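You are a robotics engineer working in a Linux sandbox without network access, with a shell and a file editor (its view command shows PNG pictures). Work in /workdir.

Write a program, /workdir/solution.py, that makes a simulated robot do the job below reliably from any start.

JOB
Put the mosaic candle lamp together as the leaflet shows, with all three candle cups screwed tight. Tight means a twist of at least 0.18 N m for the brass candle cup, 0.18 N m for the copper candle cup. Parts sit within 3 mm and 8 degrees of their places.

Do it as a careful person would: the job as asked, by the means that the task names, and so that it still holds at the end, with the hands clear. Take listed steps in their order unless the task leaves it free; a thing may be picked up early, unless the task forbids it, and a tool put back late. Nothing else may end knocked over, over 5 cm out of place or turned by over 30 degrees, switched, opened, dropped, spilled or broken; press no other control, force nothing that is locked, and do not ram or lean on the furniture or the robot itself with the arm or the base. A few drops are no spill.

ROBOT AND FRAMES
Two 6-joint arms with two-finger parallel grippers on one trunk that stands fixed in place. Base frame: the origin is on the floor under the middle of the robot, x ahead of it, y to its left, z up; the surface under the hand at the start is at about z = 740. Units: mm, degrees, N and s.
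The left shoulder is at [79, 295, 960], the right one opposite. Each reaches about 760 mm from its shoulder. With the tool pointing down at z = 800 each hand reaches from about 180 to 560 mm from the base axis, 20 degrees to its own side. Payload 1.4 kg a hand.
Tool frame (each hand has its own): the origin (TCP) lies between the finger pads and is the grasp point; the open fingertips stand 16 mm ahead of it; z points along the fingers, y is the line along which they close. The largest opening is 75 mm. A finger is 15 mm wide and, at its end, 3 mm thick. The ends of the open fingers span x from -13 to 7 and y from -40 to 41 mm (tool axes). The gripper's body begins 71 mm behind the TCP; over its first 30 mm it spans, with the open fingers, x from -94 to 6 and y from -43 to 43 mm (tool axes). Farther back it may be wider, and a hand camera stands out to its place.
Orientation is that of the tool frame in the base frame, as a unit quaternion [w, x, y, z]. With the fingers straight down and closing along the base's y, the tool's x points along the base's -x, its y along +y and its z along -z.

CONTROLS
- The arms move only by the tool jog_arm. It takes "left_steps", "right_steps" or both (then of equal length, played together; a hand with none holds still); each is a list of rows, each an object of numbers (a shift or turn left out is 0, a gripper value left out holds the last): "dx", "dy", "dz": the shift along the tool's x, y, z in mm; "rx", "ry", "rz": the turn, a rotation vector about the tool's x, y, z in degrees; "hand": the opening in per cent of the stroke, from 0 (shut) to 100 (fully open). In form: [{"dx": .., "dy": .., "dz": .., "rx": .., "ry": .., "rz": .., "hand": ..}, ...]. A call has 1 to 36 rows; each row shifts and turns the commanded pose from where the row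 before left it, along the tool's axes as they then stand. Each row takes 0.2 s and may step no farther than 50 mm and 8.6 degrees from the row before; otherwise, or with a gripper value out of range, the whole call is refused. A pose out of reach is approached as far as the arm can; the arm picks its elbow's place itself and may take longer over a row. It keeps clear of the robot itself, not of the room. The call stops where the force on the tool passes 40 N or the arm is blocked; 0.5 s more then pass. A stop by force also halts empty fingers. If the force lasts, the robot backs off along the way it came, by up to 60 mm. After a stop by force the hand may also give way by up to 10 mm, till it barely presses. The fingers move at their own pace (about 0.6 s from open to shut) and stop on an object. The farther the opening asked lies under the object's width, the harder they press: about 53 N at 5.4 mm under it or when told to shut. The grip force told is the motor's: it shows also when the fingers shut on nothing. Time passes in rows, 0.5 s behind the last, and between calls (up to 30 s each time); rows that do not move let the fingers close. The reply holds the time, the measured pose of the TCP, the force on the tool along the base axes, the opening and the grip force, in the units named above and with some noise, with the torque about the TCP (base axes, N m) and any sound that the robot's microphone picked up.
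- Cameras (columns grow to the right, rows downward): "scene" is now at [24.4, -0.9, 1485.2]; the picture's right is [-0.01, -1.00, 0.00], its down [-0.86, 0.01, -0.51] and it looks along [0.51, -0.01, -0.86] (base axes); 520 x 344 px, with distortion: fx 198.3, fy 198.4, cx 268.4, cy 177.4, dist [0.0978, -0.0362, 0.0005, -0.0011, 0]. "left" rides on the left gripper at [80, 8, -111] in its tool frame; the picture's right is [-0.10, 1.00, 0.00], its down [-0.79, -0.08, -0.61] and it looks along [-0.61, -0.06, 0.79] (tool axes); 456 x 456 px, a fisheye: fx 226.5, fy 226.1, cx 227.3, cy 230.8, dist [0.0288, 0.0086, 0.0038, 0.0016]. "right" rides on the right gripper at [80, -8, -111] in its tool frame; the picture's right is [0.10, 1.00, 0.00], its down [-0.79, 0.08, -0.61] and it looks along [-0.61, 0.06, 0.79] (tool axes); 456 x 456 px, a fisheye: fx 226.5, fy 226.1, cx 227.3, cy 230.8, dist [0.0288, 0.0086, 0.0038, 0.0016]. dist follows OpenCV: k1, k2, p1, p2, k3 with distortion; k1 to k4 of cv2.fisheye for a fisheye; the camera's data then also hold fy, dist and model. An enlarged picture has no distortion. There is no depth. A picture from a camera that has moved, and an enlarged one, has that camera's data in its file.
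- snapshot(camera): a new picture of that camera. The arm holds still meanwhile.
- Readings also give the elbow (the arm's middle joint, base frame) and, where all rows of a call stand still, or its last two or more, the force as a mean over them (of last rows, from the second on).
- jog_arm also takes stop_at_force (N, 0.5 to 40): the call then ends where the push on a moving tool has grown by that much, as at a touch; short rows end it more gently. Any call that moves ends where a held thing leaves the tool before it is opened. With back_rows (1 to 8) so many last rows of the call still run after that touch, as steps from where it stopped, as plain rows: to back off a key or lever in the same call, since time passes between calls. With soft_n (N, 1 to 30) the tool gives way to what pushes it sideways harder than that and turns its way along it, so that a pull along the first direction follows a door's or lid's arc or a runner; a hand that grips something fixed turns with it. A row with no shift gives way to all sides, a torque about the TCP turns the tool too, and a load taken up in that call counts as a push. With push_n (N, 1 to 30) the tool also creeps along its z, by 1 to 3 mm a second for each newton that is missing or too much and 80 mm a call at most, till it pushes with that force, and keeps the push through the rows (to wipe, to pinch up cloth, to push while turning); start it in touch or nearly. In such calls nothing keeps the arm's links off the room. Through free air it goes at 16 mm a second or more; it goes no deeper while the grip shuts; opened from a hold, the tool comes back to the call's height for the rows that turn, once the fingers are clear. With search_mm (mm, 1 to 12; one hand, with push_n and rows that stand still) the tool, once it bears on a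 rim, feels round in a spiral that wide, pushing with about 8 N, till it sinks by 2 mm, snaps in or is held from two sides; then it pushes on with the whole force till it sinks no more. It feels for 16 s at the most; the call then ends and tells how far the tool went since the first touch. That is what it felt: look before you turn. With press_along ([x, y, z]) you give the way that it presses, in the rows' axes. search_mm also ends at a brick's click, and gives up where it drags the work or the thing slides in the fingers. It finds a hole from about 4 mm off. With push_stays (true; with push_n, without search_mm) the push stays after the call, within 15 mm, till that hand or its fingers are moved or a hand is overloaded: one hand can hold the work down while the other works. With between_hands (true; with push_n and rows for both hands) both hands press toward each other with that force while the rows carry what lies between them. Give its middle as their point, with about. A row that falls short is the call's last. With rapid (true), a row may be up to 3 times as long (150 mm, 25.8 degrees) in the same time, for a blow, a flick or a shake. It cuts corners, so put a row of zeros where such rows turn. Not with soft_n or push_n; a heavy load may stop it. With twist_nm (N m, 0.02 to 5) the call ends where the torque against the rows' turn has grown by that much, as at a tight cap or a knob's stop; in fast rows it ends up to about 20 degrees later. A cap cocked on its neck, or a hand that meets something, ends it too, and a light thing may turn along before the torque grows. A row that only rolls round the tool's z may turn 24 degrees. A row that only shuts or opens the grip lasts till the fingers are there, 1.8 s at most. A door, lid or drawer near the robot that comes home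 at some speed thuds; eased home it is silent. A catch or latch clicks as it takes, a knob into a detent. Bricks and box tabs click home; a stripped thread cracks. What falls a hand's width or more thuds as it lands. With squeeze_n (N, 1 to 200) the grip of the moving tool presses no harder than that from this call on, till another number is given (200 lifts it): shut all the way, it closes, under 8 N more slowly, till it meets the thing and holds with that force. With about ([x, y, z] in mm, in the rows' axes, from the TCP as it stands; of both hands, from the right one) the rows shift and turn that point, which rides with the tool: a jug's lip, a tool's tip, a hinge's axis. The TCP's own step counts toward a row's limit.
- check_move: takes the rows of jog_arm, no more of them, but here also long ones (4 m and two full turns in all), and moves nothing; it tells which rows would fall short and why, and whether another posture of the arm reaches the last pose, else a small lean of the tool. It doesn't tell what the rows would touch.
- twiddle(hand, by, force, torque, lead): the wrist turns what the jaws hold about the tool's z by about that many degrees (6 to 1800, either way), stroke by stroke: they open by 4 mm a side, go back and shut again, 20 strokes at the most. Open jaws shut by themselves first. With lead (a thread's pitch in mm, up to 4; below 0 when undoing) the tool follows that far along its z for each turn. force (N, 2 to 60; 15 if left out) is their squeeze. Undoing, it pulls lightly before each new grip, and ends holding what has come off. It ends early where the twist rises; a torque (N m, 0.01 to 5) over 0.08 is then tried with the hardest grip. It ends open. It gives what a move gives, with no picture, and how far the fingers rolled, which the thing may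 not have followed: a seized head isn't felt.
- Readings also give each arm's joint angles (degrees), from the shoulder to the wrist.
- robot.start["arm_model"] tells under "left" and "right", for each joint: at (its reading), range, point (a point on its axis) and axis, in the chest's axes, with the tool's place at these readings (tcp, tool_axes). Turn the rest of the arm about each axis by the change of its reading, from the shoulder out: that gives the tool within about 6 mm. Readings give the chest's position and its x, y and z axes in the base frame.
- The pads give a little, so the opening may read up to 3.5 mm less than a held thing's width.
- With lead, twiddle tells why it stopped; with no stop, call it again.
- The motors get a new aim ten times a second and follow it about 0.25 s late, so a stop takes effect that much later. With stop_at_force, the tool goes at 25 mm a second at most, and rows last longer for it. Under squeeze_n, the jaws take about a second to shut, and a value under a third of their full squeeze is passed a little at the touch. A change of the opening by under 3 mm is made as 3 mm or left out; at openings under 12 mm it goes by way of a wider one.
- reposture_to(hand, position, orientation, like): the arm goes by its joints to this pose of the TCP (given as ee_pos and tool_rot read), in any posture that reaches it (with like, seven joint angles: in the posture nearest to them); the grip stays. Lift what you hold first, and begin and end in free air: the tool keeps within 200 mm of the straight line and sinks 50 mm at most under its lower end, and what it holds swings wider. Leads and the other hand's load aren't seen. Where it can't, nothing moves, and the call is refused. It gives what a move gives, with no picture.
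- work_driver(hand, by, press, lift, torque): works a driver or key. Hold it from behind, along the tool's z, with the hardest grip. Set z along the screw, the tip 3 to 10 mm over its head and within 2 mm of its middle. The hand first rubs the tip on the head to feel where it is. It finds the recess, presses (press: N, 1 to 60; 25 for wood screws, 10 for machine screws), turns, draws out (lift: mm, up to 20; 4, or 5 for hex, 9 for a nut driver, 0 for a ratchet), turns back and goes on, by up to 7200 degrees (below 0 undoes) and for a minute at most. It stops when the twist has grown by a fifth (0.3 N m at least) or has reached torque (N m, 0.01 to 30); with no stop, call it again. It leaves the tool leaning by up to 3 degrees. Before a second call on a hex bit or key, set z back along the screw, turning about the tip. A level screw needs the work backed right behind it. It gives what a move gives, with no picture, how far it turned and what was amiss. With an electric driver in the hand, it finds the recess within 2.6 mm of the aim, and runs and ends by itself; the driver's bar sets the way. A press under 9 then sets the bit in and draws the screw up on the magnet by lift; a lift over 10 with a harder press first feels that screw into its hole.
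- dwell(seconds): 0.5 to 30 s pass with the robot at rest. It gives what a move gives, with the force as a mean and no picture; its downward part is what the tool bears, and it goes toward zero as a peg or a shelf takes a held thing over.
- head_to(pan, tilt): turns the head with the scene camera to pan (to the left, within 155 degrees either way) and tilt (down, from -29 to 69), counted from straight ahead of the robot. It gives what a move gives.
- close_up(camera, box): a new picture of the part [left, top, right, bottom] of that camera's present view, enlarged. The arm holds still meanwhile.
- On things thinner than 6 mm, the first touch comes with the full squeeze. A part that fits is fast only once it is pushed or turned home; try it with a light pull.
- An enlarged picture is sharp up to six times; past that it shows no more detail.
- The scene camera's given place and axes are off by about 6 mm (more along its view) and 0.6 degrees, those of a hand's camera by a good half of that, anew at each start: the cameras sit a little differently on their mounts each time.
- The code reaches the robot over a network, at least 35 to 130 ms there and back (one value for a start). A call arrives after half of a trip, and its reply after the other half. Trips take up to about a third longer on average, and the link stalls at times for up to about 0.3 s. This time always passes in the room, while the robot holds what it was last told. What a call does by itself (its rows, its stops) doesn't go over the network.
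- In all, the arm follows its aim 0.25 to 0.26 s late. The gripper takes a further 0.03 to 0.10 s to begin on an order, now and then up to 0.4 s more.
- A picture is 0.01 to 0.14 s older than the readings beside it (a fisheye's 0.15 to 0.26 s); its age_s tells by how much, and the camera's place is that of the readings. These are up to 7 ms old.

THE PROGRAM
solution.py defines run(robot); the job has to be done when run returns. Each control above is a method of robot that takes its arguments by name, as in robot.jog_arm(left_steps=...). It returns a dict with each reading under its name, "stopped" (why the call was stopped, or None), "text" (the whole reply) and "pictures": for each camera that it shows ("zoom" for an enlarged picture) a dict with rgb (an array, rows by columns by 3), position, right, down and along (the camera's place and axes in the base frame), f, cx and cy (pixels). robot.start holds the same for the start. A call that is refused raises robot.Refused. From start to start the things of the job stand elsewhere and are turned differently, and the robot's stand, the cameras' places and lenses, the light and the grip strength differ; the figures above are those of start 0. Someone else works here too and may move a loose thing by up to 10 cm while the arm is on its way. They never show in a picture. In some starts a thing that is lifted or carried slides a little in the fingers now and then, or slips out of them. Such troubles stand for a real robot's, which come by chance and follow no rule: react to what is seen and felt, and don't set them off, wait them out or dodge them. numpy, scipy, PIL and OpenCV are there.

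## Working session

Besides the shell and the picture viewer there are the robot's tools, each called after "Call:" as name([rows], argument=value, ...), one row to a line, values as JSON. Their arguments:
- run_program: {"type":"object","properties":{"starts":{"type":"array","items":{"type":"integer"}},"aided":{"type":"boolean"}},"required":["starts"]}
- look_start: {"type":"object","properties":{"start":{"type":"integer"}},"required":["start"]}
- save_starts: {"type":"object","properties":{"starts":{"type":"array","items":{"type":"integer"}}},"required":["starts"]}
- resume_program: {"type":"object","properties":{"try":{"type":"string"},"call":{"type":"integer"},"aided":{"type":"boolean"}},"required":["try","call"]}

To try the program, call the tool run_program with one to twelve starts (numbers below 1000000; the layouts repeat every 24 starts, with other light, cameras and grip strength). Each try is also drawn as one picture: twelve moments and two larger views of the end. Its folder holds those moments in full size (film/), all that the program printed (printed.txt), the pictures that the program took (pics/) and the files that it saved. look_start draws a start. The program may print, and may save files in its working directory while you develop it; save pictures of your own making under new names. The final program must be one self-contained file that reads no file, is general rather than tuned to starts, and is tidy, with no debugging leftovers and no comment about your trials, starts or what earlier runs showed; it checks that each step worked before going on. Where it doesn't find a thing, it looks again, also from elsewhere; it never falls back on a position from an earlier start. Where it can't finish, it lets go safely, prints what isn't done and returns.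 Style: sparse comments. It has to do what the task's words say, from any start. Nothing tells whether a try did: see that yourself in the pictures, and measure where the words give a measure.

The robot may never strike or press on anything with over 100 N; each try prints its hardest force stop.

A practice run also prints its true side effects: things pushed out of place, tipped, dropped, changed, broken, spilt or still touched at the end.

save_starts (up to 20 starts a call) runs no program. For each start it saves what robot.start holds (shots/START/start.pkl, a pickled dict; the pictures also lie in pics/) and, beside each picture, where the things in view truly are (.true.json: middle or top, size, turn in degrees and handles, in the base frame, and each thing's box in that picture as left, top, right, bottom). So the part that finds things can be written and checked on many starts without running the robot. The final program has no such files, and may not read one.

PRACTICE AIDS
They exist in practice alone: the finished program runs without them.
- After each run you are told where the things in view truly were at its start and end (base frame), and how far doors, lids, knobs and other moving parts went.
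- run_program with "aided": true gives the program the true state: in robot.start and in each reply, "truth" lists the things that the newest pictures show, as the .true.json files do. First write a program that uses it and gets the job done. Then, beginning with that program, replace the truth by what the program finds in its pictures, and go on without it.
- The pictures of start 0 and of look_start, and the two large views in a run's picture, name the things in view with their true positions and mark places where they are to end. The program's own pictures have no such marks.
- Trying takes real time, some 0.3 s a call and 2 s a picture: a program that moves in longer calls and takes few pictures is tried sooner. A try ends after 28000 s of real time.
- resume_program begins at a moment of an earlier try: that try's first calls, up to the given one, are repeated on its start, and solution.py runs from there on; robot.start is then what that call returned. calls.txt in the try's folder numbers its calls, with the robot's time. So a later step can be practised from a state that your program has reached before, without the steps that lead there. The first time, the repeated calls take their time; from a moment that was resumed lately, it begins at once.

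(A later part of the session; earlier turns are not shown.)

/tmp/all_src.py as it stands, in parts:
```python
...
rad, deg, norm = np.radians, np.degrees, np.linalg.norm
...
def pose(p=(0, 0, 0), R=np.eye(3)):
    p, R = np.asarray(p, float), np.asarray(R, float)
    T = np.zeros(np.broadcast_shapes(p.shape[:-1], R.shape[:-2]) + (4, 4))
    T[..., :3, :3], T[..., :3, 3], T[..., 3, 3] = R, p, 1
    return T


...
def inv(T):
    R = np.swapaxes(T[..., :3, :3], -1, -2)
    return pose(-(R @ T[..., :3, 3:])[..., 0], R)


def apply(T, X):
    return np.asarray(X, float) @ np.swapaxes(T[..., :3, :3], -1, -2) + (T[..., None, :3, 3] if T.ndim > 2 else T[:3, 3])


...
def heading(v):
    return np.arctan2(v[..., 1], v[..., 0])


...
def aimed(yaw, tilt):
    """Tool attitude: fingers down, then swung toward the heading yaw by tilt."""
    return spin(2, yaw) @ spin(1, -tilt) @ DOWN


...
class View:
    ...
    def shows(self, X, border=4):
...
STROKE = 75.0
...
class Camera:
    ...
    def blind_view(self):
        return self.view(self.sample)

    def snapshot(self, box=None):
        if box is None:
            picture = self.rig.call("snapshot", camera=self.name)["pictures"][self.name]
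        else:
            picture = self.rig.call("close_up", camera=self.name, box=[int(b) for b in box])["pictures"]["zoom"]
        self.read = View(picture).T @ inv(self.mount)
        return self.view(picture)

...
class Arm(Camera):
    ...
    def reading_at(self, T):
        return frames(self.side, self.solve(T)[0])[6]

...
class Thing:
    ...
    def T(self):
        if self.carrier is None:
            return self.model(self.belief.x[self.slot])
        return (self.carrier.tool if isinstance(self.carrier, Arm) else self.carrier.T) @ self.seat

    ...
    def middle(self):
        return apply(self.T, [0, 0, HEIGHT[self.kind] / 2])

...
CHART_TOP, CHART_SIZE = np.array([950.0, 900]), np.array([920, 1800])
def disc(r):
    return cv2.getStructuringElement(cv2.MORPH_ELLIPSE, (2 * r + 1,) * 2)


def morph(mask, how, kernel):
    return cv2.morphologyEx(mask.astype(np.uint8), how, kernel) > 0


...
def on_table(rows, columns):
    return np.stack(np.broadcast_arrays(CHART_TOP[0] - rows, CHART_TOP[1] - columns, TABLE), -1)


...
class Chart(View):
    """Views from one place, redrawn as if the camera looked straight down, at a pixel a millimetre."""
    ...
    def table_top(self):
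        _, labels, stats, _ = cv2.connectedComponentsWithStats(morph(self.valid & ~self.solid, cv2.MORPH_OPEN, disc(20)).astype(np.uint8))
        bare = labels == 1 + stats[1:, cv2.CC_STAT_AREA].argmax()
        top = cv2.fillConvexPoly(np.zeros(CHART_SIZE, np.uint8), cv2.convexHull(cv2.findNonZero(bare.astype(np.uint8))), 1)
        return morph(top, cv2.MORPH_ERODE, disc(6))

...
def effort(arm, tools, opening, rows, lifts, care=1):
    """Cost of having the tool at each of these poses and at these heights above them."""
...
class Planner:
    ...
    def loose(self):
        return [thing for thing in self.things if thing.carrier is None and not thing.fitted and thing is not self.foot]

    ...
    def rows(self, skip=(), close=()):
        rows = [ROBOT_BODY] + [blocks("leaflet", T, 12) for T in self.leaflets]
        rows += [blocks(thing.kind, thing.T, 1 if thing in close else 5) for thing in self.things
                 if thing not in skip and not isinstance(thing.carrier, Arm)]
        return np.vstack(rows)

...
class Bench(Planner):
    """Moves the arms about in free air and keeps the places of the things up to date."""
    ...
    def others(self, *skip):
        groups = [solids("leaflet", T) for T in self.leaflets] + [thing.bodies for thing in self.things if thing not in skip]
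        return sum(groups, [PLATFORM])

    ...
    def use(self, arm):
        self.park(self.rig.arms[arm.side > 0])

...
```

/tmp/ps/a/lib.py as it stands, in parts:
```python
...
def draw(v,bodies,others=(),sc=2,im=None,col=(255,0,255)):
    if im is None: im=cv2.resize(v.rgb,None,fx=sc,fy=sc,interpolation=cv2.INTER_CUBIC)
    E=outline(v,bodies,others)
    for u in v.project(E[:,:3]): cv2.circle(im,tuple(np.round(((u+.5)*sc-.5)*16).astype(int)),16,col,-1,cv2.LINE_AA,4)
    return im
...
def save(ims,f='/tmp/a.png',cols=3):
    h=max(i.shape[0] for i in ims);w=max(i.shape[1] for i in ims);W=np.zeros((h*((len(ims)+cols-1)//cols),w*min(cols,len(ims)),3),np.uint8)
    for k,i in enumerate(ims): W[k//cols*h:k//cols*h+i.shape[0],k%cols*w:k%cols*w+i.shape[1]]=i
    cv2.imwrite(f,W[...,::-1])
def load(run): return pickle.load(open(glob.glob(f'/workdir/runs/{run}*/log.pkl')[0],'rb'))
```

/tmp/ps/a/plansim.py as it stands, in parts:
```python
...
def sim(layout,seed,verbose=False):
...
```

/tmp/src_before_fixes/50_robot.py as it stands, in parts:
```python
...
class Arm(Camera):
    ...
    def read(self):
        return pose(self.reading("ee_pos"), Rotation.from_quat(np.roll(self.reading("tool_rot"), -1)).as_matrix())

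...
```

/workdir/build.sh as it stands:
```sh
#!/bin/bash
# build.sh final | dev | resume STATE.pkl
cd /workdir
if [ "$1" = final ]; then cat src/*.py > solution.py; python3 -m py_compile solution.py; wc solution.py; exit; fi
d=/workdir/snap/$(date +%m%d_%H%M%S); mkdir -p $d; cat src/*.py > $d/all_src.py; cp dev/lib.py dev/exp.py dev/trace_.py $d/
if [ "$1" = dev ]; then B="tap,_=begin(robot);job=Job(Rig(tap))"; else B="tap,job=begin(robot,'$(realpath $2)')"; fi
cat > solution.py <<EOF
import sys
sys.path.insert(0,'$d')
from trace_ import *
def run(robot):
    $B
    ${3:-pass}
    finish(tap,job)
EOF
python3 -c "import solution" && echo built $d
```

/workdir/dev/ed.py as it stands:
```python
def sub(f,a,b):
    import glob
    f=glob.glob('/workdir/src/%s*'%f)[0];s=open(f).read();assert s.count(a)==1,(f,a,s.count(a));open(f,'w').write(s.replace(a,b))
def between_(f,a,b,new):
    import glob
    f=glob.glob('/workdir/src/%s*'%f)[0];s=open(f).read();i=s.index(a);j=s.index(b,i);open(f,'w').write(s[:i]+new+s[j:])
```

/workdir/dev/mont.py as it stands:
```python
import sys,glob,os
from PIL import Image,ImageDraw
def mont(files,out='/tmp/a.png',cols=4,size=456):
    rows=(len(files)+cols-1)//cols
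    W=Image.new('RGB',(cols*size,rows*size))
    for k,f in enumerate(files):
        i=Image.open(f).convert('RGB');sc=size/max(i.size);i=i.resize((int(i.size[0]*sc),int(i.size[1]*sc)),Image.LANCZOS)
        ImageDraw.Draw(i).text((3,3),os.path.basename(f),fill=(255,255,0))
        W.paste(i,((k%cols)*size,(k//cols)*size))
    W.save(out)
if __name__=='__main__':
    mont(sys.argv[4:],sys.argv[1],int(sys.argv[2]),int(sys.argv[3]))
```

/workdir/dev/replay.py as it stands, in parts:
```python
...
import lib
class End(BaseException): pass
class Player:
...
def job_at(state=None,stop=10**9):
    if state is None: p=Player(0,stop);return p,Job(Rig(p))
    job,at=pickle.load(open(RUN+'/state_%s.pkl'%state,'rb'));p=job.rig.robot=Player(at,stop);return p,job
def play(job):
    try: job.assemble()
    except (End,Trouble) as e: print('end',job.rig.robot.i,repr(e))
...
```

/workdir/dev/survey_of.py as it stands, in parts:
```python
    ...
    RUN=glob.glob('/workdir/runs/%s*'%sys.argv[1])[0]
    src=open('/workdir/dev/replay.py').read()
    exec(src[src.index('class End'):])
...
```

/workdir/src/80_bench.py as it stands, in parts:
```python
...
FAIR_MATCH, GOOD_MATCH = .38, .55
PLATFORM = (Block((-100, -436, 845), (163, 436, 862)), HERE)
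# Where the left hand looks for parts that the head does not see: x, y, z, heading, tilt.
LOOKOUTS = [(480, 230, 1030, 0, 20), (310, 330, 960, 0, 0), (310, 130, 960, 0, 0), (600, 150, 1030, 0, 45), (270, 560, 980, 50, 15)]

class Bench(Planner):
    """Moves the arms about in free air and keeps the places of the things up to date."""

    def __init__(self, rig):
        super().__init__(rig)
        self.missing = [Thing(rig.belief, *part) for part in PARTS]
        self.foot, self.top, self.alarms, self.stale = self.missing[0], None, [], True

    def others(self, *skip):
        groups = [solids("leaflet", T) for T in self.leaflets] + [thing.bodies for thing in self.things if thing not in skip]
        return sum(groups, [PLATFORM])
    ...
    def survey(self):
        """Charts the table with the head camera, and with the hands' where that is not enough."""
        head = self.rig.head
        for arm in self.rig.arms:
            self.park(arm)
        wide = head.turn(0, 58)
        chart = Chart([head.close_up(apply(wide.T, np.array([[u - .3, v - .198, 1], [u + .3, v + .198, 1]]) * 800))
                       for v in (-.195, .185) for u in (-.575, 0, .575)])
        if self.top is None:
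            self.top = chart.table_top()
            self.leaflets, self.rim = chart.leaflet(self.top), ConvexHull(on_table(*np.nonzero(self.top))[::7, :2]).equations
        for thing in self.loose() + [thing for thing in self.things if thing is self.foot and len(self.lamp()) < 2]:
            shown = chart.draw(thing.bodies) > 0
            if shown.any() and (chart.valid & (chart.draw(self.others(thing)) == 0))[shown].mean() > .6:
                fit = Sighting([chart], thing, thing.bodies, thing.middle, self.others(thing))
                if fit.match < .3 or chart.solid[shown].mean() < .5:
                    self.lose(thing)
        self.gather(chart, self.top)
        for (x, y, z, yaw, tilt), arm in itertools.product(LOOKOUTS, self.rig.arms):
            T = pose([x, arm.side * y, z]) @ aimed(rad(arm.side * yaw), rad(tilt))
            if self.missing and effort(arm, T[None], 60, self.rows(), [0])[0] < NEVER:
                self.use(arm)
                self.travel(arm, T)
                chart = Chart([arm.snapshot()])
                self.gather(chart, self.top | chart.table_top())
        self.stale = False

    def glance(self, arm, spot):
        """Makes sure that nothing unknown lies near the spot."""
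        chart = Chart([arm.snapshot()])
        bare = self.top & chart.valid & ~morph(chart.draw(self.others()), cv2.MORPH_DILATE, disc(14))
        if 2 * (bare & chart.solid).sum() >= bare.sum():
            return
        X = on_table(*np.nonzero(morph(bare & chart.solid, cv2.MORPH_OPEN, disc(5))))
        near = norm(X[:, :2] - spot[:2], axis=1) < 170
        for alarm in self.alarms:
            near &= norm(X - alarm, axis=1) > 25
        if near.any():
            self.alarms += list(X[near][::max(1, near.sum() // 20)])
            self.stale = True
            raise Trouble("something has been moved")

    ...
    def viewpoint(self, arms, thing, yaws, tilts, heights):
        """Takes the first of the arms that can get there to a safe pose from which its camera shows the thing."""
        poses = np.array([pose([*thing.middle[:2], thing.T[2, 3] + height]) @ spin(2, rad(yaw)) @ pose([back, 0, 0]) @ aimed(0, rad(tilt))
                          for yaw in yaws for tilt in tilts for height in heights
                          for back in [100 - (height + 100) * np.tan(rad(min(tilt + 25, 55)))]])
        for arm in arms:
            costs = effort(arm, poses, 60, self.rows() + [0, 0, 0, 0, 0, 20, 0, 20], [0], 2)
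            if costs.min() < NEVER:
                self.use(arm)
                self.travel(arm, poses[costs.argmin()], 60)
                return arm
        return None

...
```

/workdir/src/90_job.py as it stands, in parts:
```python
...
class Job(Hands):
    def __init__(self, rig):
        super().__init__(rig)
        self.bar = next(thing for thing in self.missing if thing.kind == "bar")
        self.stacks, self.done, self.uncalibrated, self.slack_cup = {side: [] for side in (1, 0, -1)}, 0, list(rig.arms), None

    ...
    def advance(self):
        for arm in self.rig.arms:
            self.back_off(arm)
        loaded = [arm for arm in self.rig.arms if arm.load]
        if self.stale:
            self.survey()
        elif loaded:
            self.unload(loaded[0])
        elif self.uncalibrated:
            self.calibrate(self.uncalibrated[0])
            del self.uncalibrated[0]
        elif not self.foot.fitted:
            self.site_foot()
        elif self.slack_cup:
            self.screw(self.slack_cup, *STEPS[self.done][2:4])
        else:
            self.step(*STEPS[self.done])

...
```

View /tmp/m.png

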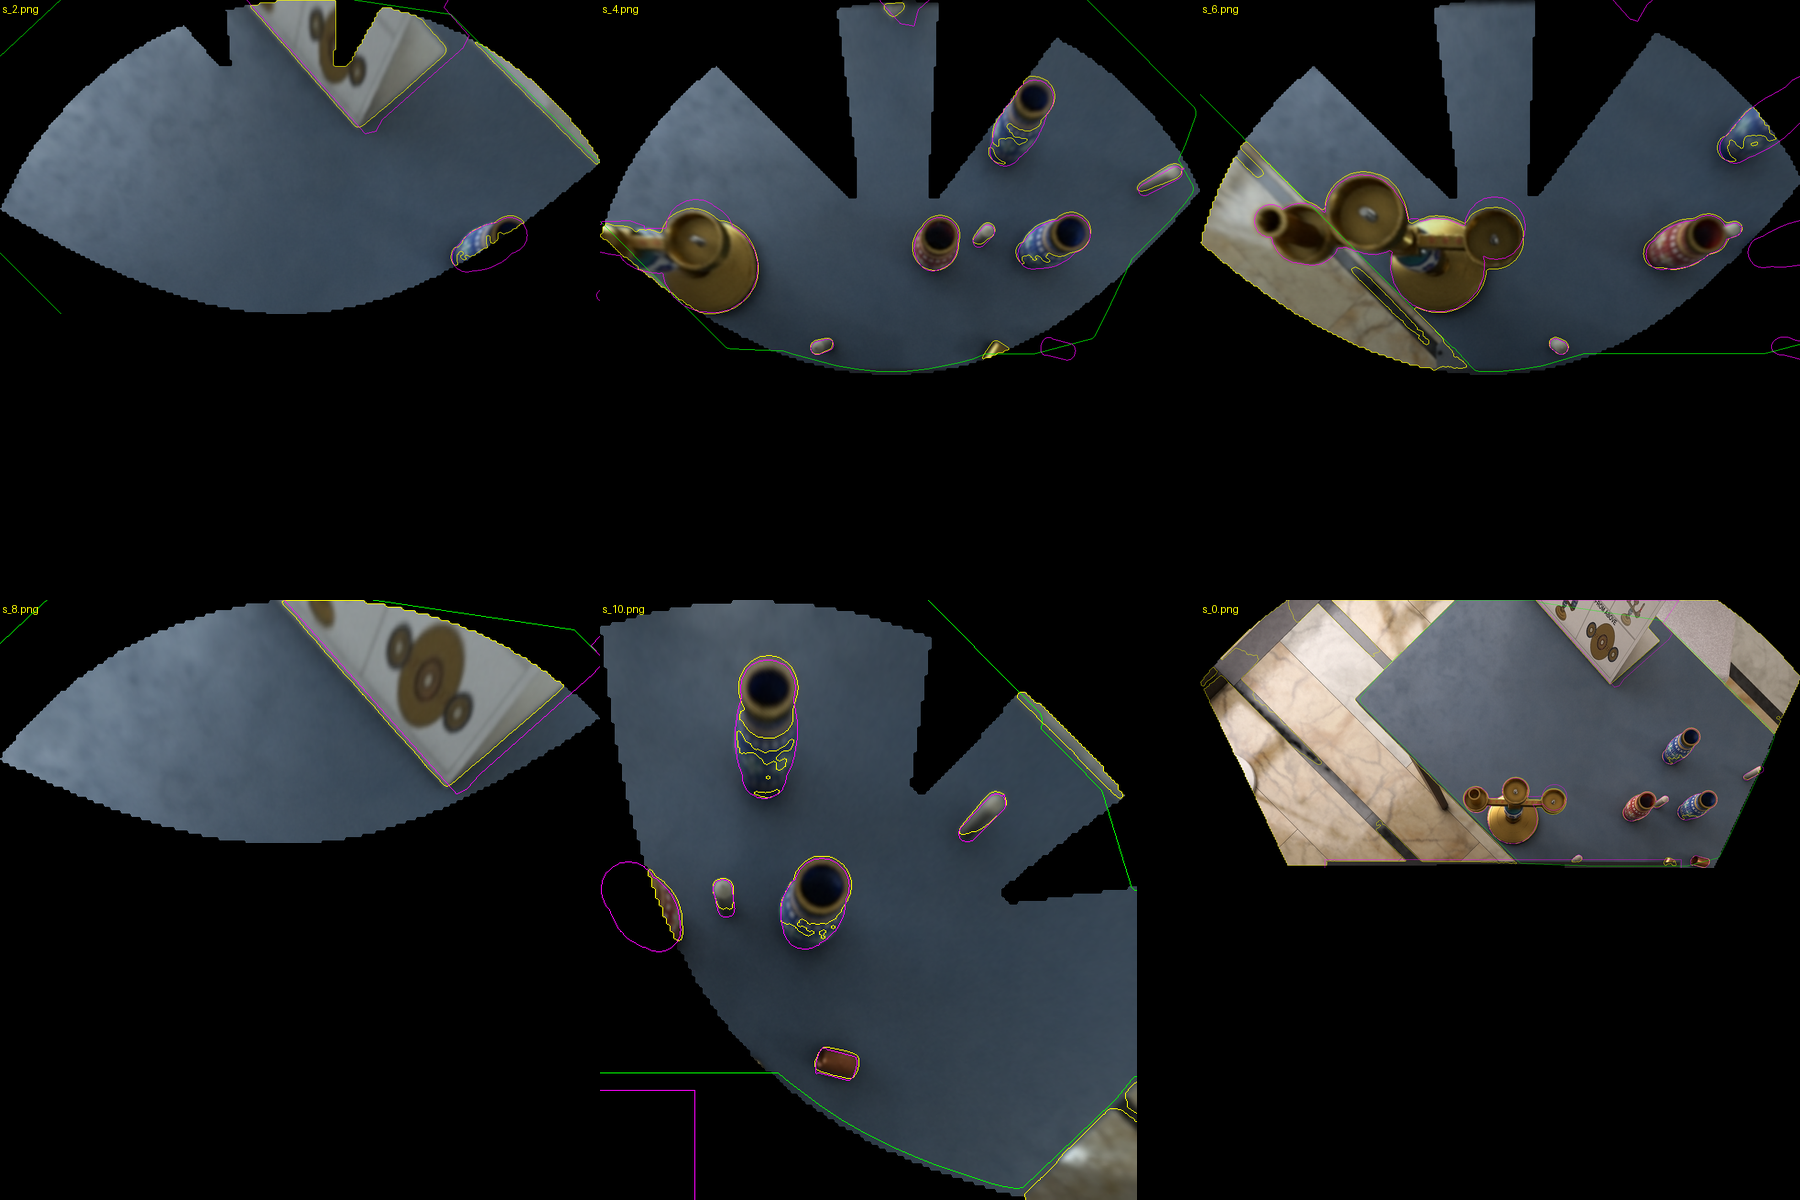

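```bash
cd /workdir; cat dev/ed.py; cat dev/plansim.py; cat dev/bg_plansim.sh
```

```text
def sub(f,a,b):
    import glob
    f=glob.glob('/workdir/src/%s*'%f)[0];s=open(f).read();assert s.count(a)==1,(f,a,s.count(a));open(f,'w').write(s.replace(a,b))
def between_(f,a,b,new):
    import glob
    f=glob.glob('/workdir/src/%s*'%f)[0];s=open(f).read();i=s.index(a);j=s.index(b,i);open(f,'w').write(s[:i]+new+s[j:])
"""Runs the job's logic without a robot, with noise, moved things and slips."""
import sys;sys.path.insert(0,'/workdir/dev')
from lib import *
import lib,time,traceback

def tl(T): return '%d/%d'%(deg(heading(-T[:3,0])),-deg(np.arcsin(T[2,0])))
def drop(thing,xy,rng,pitch=None):
    if pitch is None: seat=thing.seat
    else: seat=resting(thing.kind,pitch)
    thing.put(pose([*xy,TABLE])@spin(2,rng.uniform(-3.14,3.14) if pitch is not None else heading(thing.T[:3,0 if not thing.lying else 2])+rng.normal()*.15),seat)
class Sim(Job):
    def free_place(s,thing,centre,reach,pitch=None,margin=12):
        old=(s.rig.belief.x[thing.slot].copy(),thing.seat)
        for _ in range(60):
            a=s.rng.uniform(0,6.28);xy=centre+s.rng.uniform(*reach)*np.array([np.cos(a),np.sin(a)])
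            drop(thing,xy,s.rng,pitch)
            far=min(norm(xy-shoulder(k)[:2]) for k in(1,-1))
            if clearance(carried(SKIN[thing.kind],thing.T[None]),s.rows([thing]))[0]>margin and 235<xy[0] and far<max(s.farthest,min(norm(centre-shoulder(k)[:2]) for k in(1,-1))) and abs(xy[1])<560: return True
        s.rig.belief.x[thing.slot],thing.seat=old
    def travel(s,arm,T,opening=None):
        q,room=arm.solve(T)
        if room<-3: raise Trouble('cannot reach')
        s.route(arm,q,max(arm.gap,opening or 0));arm.read=arm.aim=frames(arm.side,q)[6]
        if opening: s.gap(arm,opening)
    def gap(s,arm,g): s.rig.reply[arm.name+'_finger_gap']=g
    def at(s,arm,T): arm.read=arm.aim=arm.reading_at(T)
    def survey(s): s.stale=False;[s.park(a) for a in s.rig.arms]
    def square_rod(s,*a): pass
    def back_off(s,arm): pass
    def in_hand(s,arm): return True
    def take(s,t,m):
        t.grips_tried[m.arm.name,m.grip.key]+=1;s.use(m.arm);s.travel(m.arm,up(lifts_for(t.kind)[-1])@t.T@m.hold,m.grip.opening);s.moves+=1
        if s.moves>70: raise SystemError('too many moves')
        if s.moves==s.disturb_at and t is not s.foot and t.carrier is None:
            s.free_place(t,t.T[:2,3].copy(),(50,100));s.stale=True;raise Trouble('moved %s>%s'%(t,t.middle[:2].round()))
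        s.log.append(f"{t.kind}@%d,%d{'!' if m.final else '~' if m.place.ndim>2 else ''}:{m.arm.name[0]} {tl(t.T@m.hold)}>{tl(m.place if m.place.ndim==2 else m.place[-1])}"%tuple(t.middle[:2])+('' if m.final else '@%d,%d'%tuple(m.goal[:2,3]))+' w%d %.0f'%(m.grip.width,m.cost))
        s.worst=max(s.worst,m.cost)
    def pick(s,t,m):
        s.take(t,m);a=m.arm
        if s.rng.random()<s.slip:
            P=PITCHES[t.kind];s.free_place(t,t.middle[:2],(0,40),P[0] if s.rng.random()<.4 else P[s.rng.integers(len(P))],2);s.stale=True
            raise Trouble('slipped %s>%s %d'%(t,t.middle[:2].round(),lean(t.T)))
        t.carrier,t.seat,a.load,a.picked_at,a.fumbles=a,inv(t.T@m.hold)@t.T,t,t.T@m.hold,0;s.gap(a,m.grip.width-3)
    def set_down(s,t,m):
        a=m.arm;s.travel(a,up(100)@s.placing(t,m,m.goal));seat=resting(t.kind,min(PITCHES[t.kind],key=lambda p:abs(p-lean(m.goal))))
        t.put(pose(t.middle+s.rng.normal(size=3)*(8 if t.lying else 2))@spin(2,heading(t.T[:3,0 if m.goal[2,2]>.9 else 2])),seat);a.load=None
    def unload(s,arm):
        t=arm.load;arm.fumbles+=1;m=arm.fumbles<3 and s.carry(t)
        if m: return s.set_down(t,m)
        T=arm.picked_at@t.seat;s.log.append('PUTBACK');t.put(pose([*T[:2,3],TABLE]),inv(pose([*T[:2,3],TABLE]))@T);arm.load=None
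    def slide(s,t,m):
        s.take(t,m);s.at(m.arm,up(lifts_for(t.kind)[-1])@m.place[-1]);t.put(pose(s.rng.normal(size=3)*10)@m.goal@spin(2,s.rng.normal()*(.2 if t is s.foot else .08)),doubt=1);return 8
    def present(s,t,m,side,z,top): s.travel(m.arm,up(top-z+22)@s.placing(t,m,s.anchor(side).T@s.seat_for(side,z)))
    def line_up(s,t,m,side,z,top): return righted(m.place,t,s.anchor(side).T@s.seat_for(side,z))
    def thread_on(s,*a): return True
    set_on_stud=thread_on
    def let_go(s,arm): arm.load=None
    def confirm(s,t,side,z,arm=None): s.enrol(t,side,z,t.T)
    def screw(s,cup,side,z):
        arm,first,last=s.widest_stroke(cup);s.use(arm);s.travel(arm,pose(cup.T[:3,3]+63*EZ)@aimed(rad(first),0),42);s.log.append('screw %d'%(first-last));s.slack_cup,s.done=None,s.done+1
        s.stroke=min(s.stroke,first-last)
def state(layout):
    f=sorted(f for f in glob.glob('/workdir/runs/*_start*/state_00u0.pkl') if int(f.split('_start')[1].split('/')[0])%24==layout)[-1]
    job,_=pickle.load(open(f,'rb'))
    if 'leaflets' not in job.__dict__: job.leaflets=[T@pose([s.low[0],s.low[1]+210,0]) for s,T in job.walls]
    if 'rim' not in job.__dict__:
        i,j=np.nonzero(job.top);job.rim=ConvexHull(np.c_[950-i,760-j][::7]).equations
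        if layout==23:
            job.leaflets=[pose([862,-181,740])@spin(2,rad(-48.5))]
            for t in job.missing: t.put(pose([189,-209,740]));job.things.append(t)
            job.missing=[]
    return job
def invent(job,rng,turned):
    """A new layout: each part near where a part of its kind stands in some known layout."""
    if not os.path.exists('/tmp/pool.pkl'):
        pool=collections.defaultdict(list)
        for k in range(23):
            j=state(k);pool['leaflet'].append(j.leaflets[0])
            for t in j.things: pool[t.kind].append((t.middle[:2],heading(t.T[:3,0])))
        pickle.dump(pool,open('/tmp/pool.pkl','wb'))
    pool=pickle.load(open('/tmp/pool.pkl','rb'))
    M=spin(2,rad(turned))@pose([rng.uniform(50,90)*bool(turned),rng.uniform(-40,40)*bool(turned),0])
    job.leaflets=[M@pool['leaflet'][rng.integers(23)]];X=apply(M,[[x,y,0] for x in(100,900) for y in(-620,660)])[:,:2]
    G=np.array([a+(b-a)*t for a in X for b in X for t in np.linspace(0,1,200)]);job.rim=ConvexHull(G[G[:,0]>188]).equations
    things,job.things=job.things,[]
    for t in sorted(things,key=lambda t:-EXTENT[t.kind][1][0]):
        for _ in range(3000):
            xy,yaw=pool[t.kind][rng.integers(len(pool[t.kind]))];xy=apply(M,[*(xy+rng.normal(size=2)*(35+_/20)),0])[:2]
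            t.put(pose([*xy,TABLE])@spin(2,rad(turned)+yaw+rng.normal()*.2 if t.kind=='bar' else rng.uniform(0,6.28)),resting(t.kind,PITCHES[t.kind][0]),1)
            if clearance(carried(SKIN[t.kind],t.T[None]),job.rows())[0]>17 and xy[0]>(172 if turned else 228) and min(norm(xy-shoulder(k)[:2]) for k in(1,-1))<738 and job.inland(t.kind,t.T)>(-30 if turned else 0): break
        job.things.append(t)
def sim(layout,seed,verbose=False):
    job=state(layout%23 if layout>23 else layout)
    if layout>23: invent(job,np.random.default_rng(layout),0 if layout<1000 else 45 if layout%2 else -45)
    job.__class__=Sim;job.rng=rng=np.random.default_rng(seed*100+layout)
    for a in job.rig.arms:
        if 'read' not in a.__dict__: a.read=a.reported
    job.rig.reply=dict(job.rig.reply);job.log=[];job.moves=0;job.worst=0;job.stroke=999;job.disturb_at=rng.integers(1,26);job.slip=.1*(seed%2)
    job.farthest=max(min(norm(t.middle[:2]-shoulder(k)[:2]) for k in(1,-1)) for t in job.things)
    job.rig.belief.x[job.foot.slot[2]]=rng.uniform(0,1.57)
    for t in job.loose(): job.rig.belief.x[t.slot[:2]]+=rng.normal(size=2)*2
    ti=Trouble.__init__;Trouble.__init__=lambda s,*a:(ti(s,*a),job.log.append('T:'+a[0]))[0];t0=time.time();res='ok'
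    if job.missing: res='missing'
    else:
      try: job.assemble()
      except Trouble as e: res='FAIL %s'%e
      except Exception as e: res='CRASH '+traceback.format_exc()[-400:]
    Trouble.__init__=ti
    T=collections.Counter(l for l in job.log if l[:2] in('T:','PU'))
    print(layout,seed,res,'done',job.done,'moves',job.moves,'worst %.0f'%job.worst,'stroke %d'%job.stroke,'%.0fs'%(time.time()-t0),' | '.join(job.log) if verbose else dict(T),flush=True)
    return job
if __name__=='__main__':
    for seed in eval(sys.argv[2]):
        for layout in eval(sys.argv[1]): sim(layout,seed,len(sys.argv)>3)
#!/bin/bash
# bg_plansim.sh LAYOUTS SEEDS TAG
d=/tmp/ps/$3; mkdir -p $d; cat /workdir/src/*.py > $d/all_src.py; cp /workdir/dev/lib.py $d/; sed "s#/workdir/dev#$d#" /workdir/dev/plansim.py > $d/plansim.py
cd $d; OMP_NUM_THREADS=1 OPENBLAS_NUM_THREADS=1 nohup nice -n 15 python3 plansim.py "$1" "$2" > out.txt 2>&1 &
```

```bash
cd /workdir; cp -r src /tmp/src_ctx2; python3 - <<'E'
import sys;sys.path.insert(0,'dev')
from ed import *
between_('80','# Where the left hand looks','\n\nclass Bench','''# Poses from which the left hand may look for parts that the head does not see: x, y, heading, tilt.
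LOOKOUTS = list(itertools.product((260, 340, 460, 600), (130, 330, 530), (-80, -40, 0, 40, 80), (-20, 0, 30)))
''')
sub('80','''self.foot, self.top, self.alarms, self.stale = self.missing[0], None, [], True
''','''self.foot, self.top, self.alarms, self.stale = self.missing[0], None, [], True
        self.uncalibrated, self.lookouts_used = list(rig.arms), np.zeros((2, len(LOOKOUTS)))
''')
between_('80','        for (x, y, z, yaw, tilt), arm in','    def glance','''        if self.missing and not self.uncalibrated:
            self.scout(chart)
        self.stale = False

    def scout(self, chart):
        """Looks for missing parts with the hands' cameras, each time from where most comes into sight that has not been seen well."""
        cells, arms = np.s_[12::25, 12::25], self.rig.arms
        X = on_table(*np.indices(CHART_SIZE))[cells]
        need = 1.0 * ((X[..., :2] @ self.rim[:, :2].T + self.rim[:, 2]).max(-1) < 50)
        poses = np.array([[pose([x, arm.side * y, 990]) @ aimed(rad(arm.side * yaw), rad(tilt)) for x, y, yaw, tilt in LOOKOUTS] for arm in arms])
        sights = np.zeros(poses.shape[:2] + need.shape, bool)
        for a, arm in enumerate(arms):
            view = arm.blind_view()
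            for k in np.flatnonzero(effort(arm, poses[a], 60, self.rows(), [0]) < 8):
                M = arm.tool @ inv(poses[a, k])
                shown = view.shows(apply(M, X.reshape(-1, 3))).reshape(need.shape) & (norm(X - apply(inv(M), view.eye), axis=-1) < 520)
                sights[a, k] = morph(shown, cv2.MORPH_ERODE, disc(1))
        for _ in range(8):
            need[morph(chart.valid & (chart.draw(self.others()) == 0), cv2.MORPH_ERODE, disc(25))[cells]] /= 8
            gains = (sights * need).sum((2, 3)) / 2 ** self.lookouts_used
            a, k = np.unravel_index(gains.argmax(), gains.shape)
            need[sights[a, k]] /= 2
            self.lookouts_used[a, k] += 1
            self.use(arms[a])
            self.travel(arms[a], poses[a, k], 60)
            chart = Chart([arms[a].snapshot()])
            self.gather(chart, self.top | chart.table_top())
            if not self.missing:
                return

''')
sub('90','''self.stacks, self.done, self.uncalibrated, self.slack_cup = {side: [] for side in (1, 0, -1)}, 0, list(rig.arms), None''','''self.stacks, self.done, self.slack_cup = {side: [] for side in (1, 0, -1)}, 0, None''')
sub('90','''            del self.uncalibrated[0]
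''','''            del self.uncalibrated[0]
            self.stale = self.stale or bool(self.missing and not self.uncalibrated)
''')
E
cat > /tmp/t_scout.py <<'E'
import sys;sys.argv=['x','035_start23']
sys.path.insert(0,'/workdir/dev')
from lib import *
import time
RUN=glob.glob('/workdir/runs/035_start23*')[0]
src=open('/workdir/dev/replay.py').read();exec(src[src.index('class End'):])
p,job=job_at('07s',10**6);job.lookouts_used=np.zeros((2,len(LOOKOUTS)))
sc=Bench.scout
def scout(s,chart):
    t=time.time();out=[]
    def travel(arm,T,o=None):
        arm.read=arm.aim=arm.reading_at(T);print(arm.name,T[:3,3].round(),round(deg(heading(-T[:3,0]))),round(-deg(np.arcsin(T[2,0]))),'%.1fs'%(time.time()-t))
    s.travel=travel;s.use=lambda a:0;acc=np.zeros(CHART_SIZE,np.float32)
    def gather(c,r): acc[:]+=c.valid;print('   cup seen',c.valid[950-174-20:950-174+20,900+469-20:900+469+20].mean())
    s.gather=gather
    for a in s.rig.arms: a.snapshot=a.blind_view
    sc(s,chart);im=chart.rgb.copy();im[...,1]=np.clip(im[...,1]+acc*50,0,255);save([im]);raise End
Bench.scout=scout
play(job)
E
python3 /tmp/t_scout.py
```

```text
right [ 260. -330.  990.] 0 0 0.7s
   cup seen 1.0
right [ 340. -530.  990.] 80 -20 1.2s
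   cup seen 1.0
right [ 340. -130.  990.] -80 -20 1.7s
   cup seen 0.0
right [ 460. -330.  990.] -80 30 2.3s
   cup seen 0.835
right [ 260. -130.  990.] -40 0 2.7s
   cup seen 1.0
left [460. 330. 990.] -40 30 3.2s
   cup seen 0.0
right [ 460. -530.  990.] -40 30 3.6s
   cup seen 0.0
right [ 340. -330.  990.] -40 0 4.1s
   cup seen 1.0
end 912 End()
```

```bash
cd /workdir; python3 - <<'E'
import sys;sys.path.insert(0,'dev')
from ed import *
sub('80','self.travel(arms[a], poses[a, k], 60)','self.travel(arms[a], poses[a, k])')
sub('80','effort(arm, poses[a], 60, self.rows(), [0]) < 8','effort(arm, poses[a], STROKE, self.rows() + BERTH, [0]) < 5')
sub('80','self.rows() + [0, 0, 0, 0, 0, 20, 0, 20], [0], 2)','self.rows() + BERTH, [0], 2)')
sub('80','''PLATFORM = (''','''BERTH = [0, 0, 0, 0, 0, 20, 0, 20]  # widens blocks for a hand that only looks
PLATFORM = (''')
E
sed -i 's/^def state(layout):/def state(layout):/' dev/plansim.py
dev/bg_plansim.sh "range(24)" "[0]" real1; OMP_NUM_THREADS=1 timeout 550 python3 dev/plansim.py "[105,111,126]" "[0]" v | cut -c1-2500
```

```text
105 0 FAIL no way to slide the brass foot done 0 moves 0 worst 0 stroke 999 11s T:no way to slide the brass foot | T:no way to slide the brass foot | T:no way to slide the brass foot | T:no way to slide the brass foot | T:no way to slide the brass foot | T:no way to slide the brass foot | T:no way to slide the brass foot | T:no way to slide the brass foot | T:no way to slide the brass foot | T:no way to slide the brass foot | T:no way to slide the brass foot | T:no way to slide the brass foot | T:no way to slide the brass foot | T:no way to slide the brass foot | T:no way to slide the brass foot | T:no way to slide the brass foot
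111 0 FAIL no way to move the copper cup done 9 moves 16 worst 31 stroke 232 55s shade@270,8:l 20/0>0/0@260,460 w60 15 | foot@409,-42~:r -74/-29>-59/-29@269,-30 w8 8 | bell@294,97!:l 50/-21>56/-21 w43 10 | ball@472,239!:l 88/-19>56/-19 w50 10 | bar@445,396!:l -21/0>-63/0 w32 16 | column@615,0:l -51/48>-59/48@440,140 w28 19 | column@438,137!:l -20/15>-53/15 w28 10 | pan@585,296!:l -1/15>-53/15 w59 11 | pan@599,145!:l -31/30>-93/30 w59 11 | pan@308,257!:l 35/15>-53/15 w59 10 | cup@681,-4:r 3/53>27/53@408,-374 w34 31 | T:moved brass cup>[ 422. -447.] | cup@542,-241:r 19/44>-50/-43@340,120 w27 19 | cup@341,116!:l -29/0>46/0 w28 11 | screw 232 | cup@421,-446:r -68/48>-90/-39@340,-240 w27 19 | cup@339,-241!:r -29/0>136/0 w28 11 | screw 232 | T:no way to move the copper cup | T:no way to move the copper cup | T:no way to move the copper cup | T:no way to move the copper cup | T:no way to move the copper cup | T:no way to move the copper cup | T:no way to move the copper cup | T:no way to move the copper cup | T:no way to move the copper cup | T:no way to move the copper cup | T:no way to move the copper cup | T:no way to move the copper cup | T:no way to move the copper cup | T:no way to move the copper cup | T:no way to move the copper cup | T:no way to move the copper cup
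126 0 FAIL no way to move the white candle done 10 moves 16 worst 21 stroke 228 36s foot@341,54~:r 74/66>74/66@290,0 w8 5 | bell@421,-113!:r 99/-21>-54/-21 w43 11 | ball@418,496!:l 125/-19>-164/-19 w50 10 | bar@555,246:l 44/15>-30/15@380,140 w32 21 | bar@383,140!:l -29/0>-94/0 w32 12 | column@464,394!:l -17/15>-84/15 w28 10 | pan@602,463!:l 22/30>-104/30 w59 11 | T:moved brass pan>[300. 190.] | pan@299,189!:l 45/0>45/0 w59 10 | pan@298,330!:l -64/15>-44/15 w59 10 | cup@508,-79:l 4/44>90/-43@340,220 w27 19 | cup@342,221!:l 39/0>-134/0 w28 11 | screw 232 | cup@474,-463:r -32/44>90/-43@340,-440 w27 19 | cup@338,-437!:r -79/0>-54/0 w28 11 | screw 232 | cup@551,-158:l -49/48>90/-39@340,220 w27 21 | cup@343,221!:l -20/0>55/0 w28 12 | screw 228 | T:no way to move the white candle | T:no way to move the white candle | T:no way to move the white candle | T:no way to move the white candle | T:no way to move the white candle | T:no way to move the white candle | T:no way to move the white candle | T:no way to move the white candle | T:no way to move the white candle | T:no way to move the white candle | T:no way to move the white candle | T:no way to move the white candle | T:no way to move the white candle | T:no way to move the white candle | T:no way to move the white candle | T:no way to move the white candle
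```

```bash
cd /workdir; cat > /tmp/t_fail.py <<'E'
import sys;sys.path.insert(0,'/workdir/dev')
from plansim import *
import plansim
def top(job,f):
    im=np.full((900,1600,3),60,np.uint8)
    P=lambda X:(int(800-X[1]),int(950-X[0]))
    for r in job.rows():
        cx,cy,t,a,b,rr=r[:6];c,s=np.cos(t),np.sin(t)
        pts=[(cx+c*(u*a+rr*np.cos(w))-s*(v*b+rr*np.sin(w)),cy+s*(u*a+rr*np.cos(w))+c*(v*b+rr*np.sin(w))) for w in np.linspace(0,6.28,24) for u in(-1,1) for v in(-1,1)]
        cv2.polylines(im,[cv2.convexHull(np.array([P(p) for p in pts]))],True,(200,200,200))
    for t in job.things: cv2.putText(im,str(t),P(t.middle),0,.45,(0,255,255))
    cv2.imwrite(f,im)
for L in eval(sys.argv[1]):
    job=sim(L,0);top(job,'/tmp/f_%d.png'%L);job.rig.robot=None;job.__class__=Job;pickle.dump(job,open('/tmp/f_%d.pkl'%L,'wb'))
    print([(str(t),t.middle[:2].round(),round(deg(heading(t.T[:3,2])))) for t in job.loose()],job.foot.T[:2,3])
E
OMP_NUM_THREADS=1 timeout 550 python3 /tmp/t_fail.py "[105,111,126]" | cut -c1-1200; python3 dev/mont.py /tmp/m.png 2 900 /tmp/f_{105,111,126}.png
```

```text
105 0 FAIL no way to slide the brass foot done 0 moves 0 worst 0 stroke 999 11s {'T:no way to slide the brass foot': 16}
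[('brass bar', array([722.,  -4.]), 0), ('red shade', array([ 288., -206.]), 0), ('blue shade', array([ 438., -300.]), 0), ('blue shade', array([ 603., -222.]), 0), ('brass pan', array([488., 366.]), 0), ('brass pan', array([447., 293.]), 0), ('brass pan', array([350., 163.]), 0), ('painted ball', array([536., 140.]), 0), ('brass bell', array([ 507., -129.]), 0), ('brass cup', array([298., -32.]), 32), ('copper cup', array([623.,  47.]), 99), ('brass cup', array([ 416., -191.]), -149), ('brass column', array([410.,  18.]), 0), ('white candle', array([496.,   5.]), 0), ('white candle', array([ 657., -176.]), 0), ('white candle', array([362., -66.]), 0)] [ 775.69 -143.71]
111 0 FAIL no way to move the copper cup done 9 moves 16 worst 31 stroke 232 53s {'T:moved brass cup>[ 422. -447.]': 1, 'T:no way to move the copper cup': 16}
[('red shade', array([525., -85.]), 0), ('blue shade', array([ 732., -408.]), 0), ('blue shade', array([259., 456.]), 0), ('copper cup', array([ 749., -110.]), 11), ('white candle', array([ 610., -353.]), 0), ('white candle', array([ 606., -295.]), 0), ('white candle', array([ 679., -343.]), 0)] [283.67 -33.08]
126 0 FAIL no way to move the white candle done 10 moves 16 worst 21 stroke 228 37s {'T:moved brass pan>[300. 190.]': 1, 'T:no way to move the white candle': 16}
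[('red shade', array([ 551., -286.]), 0), ('blue shade', array([ 458., -283.]), 0), ('blue shade', array([ 333., -159.]), 0), ('white candle', array([ 435., -384.]), 0), ('white candle', array([ 462., -165.]), 0), ('white candle', array([ 771., -151.]), 0)] [304.25  12.22]
```

```bash
cd /workdir; python3 - <<'E'
import glob,json,collections,numpy as np
D=collections.defaultdict(list)
for k in range(24):
    for f in glob.glob(f'shots/{k}/pics/*scene*.true.json'):
        T=json.load(open(f));T=T if isinstance(T,list) else T.get('things')
        for t in T:
            c=t.get('centre') or t.get('middle');d=min(np.hypot(c[0]-60,c[1]-s*300) for s in(1,-1));D[t['name']].append((round(d),k))
for n,v in D.items(): print(n,sorted(v)[::-1][:5])
E
cat /tmp/ps/real1/out.txt | cut -c1-200
```

```text
lamp foot [(714, 20), (689, 8), (660, 11), (637, 1), (633, 21)]
brass bell [(621, 13), (517, 18), (515, 20), (507, 5), (495, 19)]
painted ball [(543, 8), (543, 3), (508, 4), (495, 14), (487, 17)]
arm bar [(725, 2), (702, 4), (682, 23), (617, 12), (615, 14)]
brass column [(682, 2), (647, 5), (621, 9), (609, 17), (603, 12)]
drip pan [(674, 15), (650, 18), (645, 10), (583, 3), (562, 19)]
short candle [(724, 10), (709, 7), (704, 6), (659, 14), (641, 13)]
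blue mosaic shade [(712, 13), (709, 9), (705, 17), (684, 7), (684, 3)]
red mosaic shade [(736, 4), (689, 9), (654, 12), (649, 18), (588, 14)]
brass candle cup [(697, 2), (694, 16), (648, 0), (633, 4), (629, 0)]
copper candle cup [(292, 23)]
0 0 ok done 16 moves 28 worst 33 stroke 228 83s {'T:moved white candle>[489. 216.]': 1}
1 0 ok done 16 moves 26 worst 30 stroke 228 82s {'T:moved brass cup>[ 572. -357.]': 1}
2 0 ok done 16 moves 29 worst 32 stroke 228 95s {'T:moved copper cup>[ 309. -479.]': 1}
3 0 ok done 16 moves 25 worst 33 stroke 76 71s {'T:moved blue shade>[706.  72.]': 1}
4 0 ok done 16 moves 28 worst 33 stroke 232 93s {'T:moved copper cup>[ 615. -351.]': 1}
```

```bash
cd /workdir; grep CHECKPOINT runs/035_start42/notes.txt | head -12; ./build.sh resume runs/035_start42/state_02.pkl "job.lookouts_used=np.zeros((2,len(LOOKOUTS)));job.rig.belief.x[job.foot.slot[2]]+=0.27;del STEPS[4:]"
```

```text
CHECKPOINT 00u2 call 11
CHECKPOINT 00u1 call 27
CHECKPOINT 00u0 call 46
CHECKPOINT 00 call 103
CHECKPOINT 01 call 166
CHECKPOINT 02 call 221
CHECKPOINT 03 call 272
CHECKPOINT 04 call 316
CHECKPOINT 05 call 355
CHECKPOINT 06 call 438
CHECKPOINT 07 call 479
CHECKPOINT 07s call 588
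built /workdir/snap/1227_145140
```

Call:
resume_program(try="035_start42", call=221, aided=true)

```text
start 42: the program ran to its end; ended at 2694 s after 1167 calls; force stops 0; side effects: none; picture: runs/036_start42/film.png
truly, at the start (base frame, mm): lamp foot middle [382.0, -8.0, 826.0], turned -101.0 degrees; brass bell middle [529.0, -83.0, 753.0], turned -80.0 degrees; painted ball middle [405.0, 461.0, 762.0], turned -101.0 degrees; arm bar middle [542.0, 297.0, 752.0], turned -109.0 degrees; brass column middle [547.0, 55.0, 762.0], turned -174.0 degrees; drip pan middle [274.0, 342.0, 746.0], turned -91.0 degrees; short candle middle [416.0, 107.0, 761.0], turned -147.0 degrees; blue mosaic shade middle [616.0, -90.0, 780.0], turned -58.0 degrees; drip pan middle [326.0, 225.0, 746.0], turned 169.0 degrees; short candle middle [485.0, 130.0, 761.0], turned 17.0 degrees; blue mosaic shade middle [464.0, -419.0, 780.0], turned 26.0 degrees; drip pan middle [678.0, 100.0, 746.0], turned -174.0 degrees; short candle middle [518.0, -229.0, 761.0], turned -88.0 degrees; red mosaic shade middle [700.0, -194.0, 780.0], turned 55.0 degrees; brass candle cup middle [264.0, -279.0, 754.0], turned -136.0 degrees; brass candle cup middle [393.0, -193.0, 754.0], turned 135.0 degrees
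truly, at the end (base frame, mm): lamp foot middle [290.0, -1.0, 826.0], turned -85.0 degrees; brass bell middle [290.0, 0.0, 785.0], turned 100.0 degrees; painted ball middle [289.0, -1.0, 820.0], turned 33.0 degrees; arm bar middle [290.0, -1.0, 854.0], turned -82.0 degrees; brass column middle [290.0, -1.0, 876.0], turned 174.0 degrees; drip pan middle [274.0, 342.0, 746.0], turned -91.0 degrees; short candle middle [416.0, 107.0, 761.0], turned -147.0 degrees; blue mosaic shade middle [616.0, -90.0, 780.0], turned -58.0 degrees; drip pan middle [326.0, 225.0, 746.0], turned 169.0 degrees; short candle middle [485.0, 130.0, 761.0], turned 17.0 degrees; blue mosaic shade middle [464.0, -419.0, 780.0], turned 26.0 degrees; drip pan middle [678.0, 100.0, 746.0], turned -174.0 degrees; short candle middle [518.0, -229.0, 761.0], turned -88.0 degrees; red mosaic shade middle [700.0, -194.0, 780.0], turned 55.0 degrees; brass candle cup middle [264.0, -279.0, 754.0], turned -136.0 degrees; brass candle cup middle [393.0, -193.0, 754.0], turned 135.0 degrees
```

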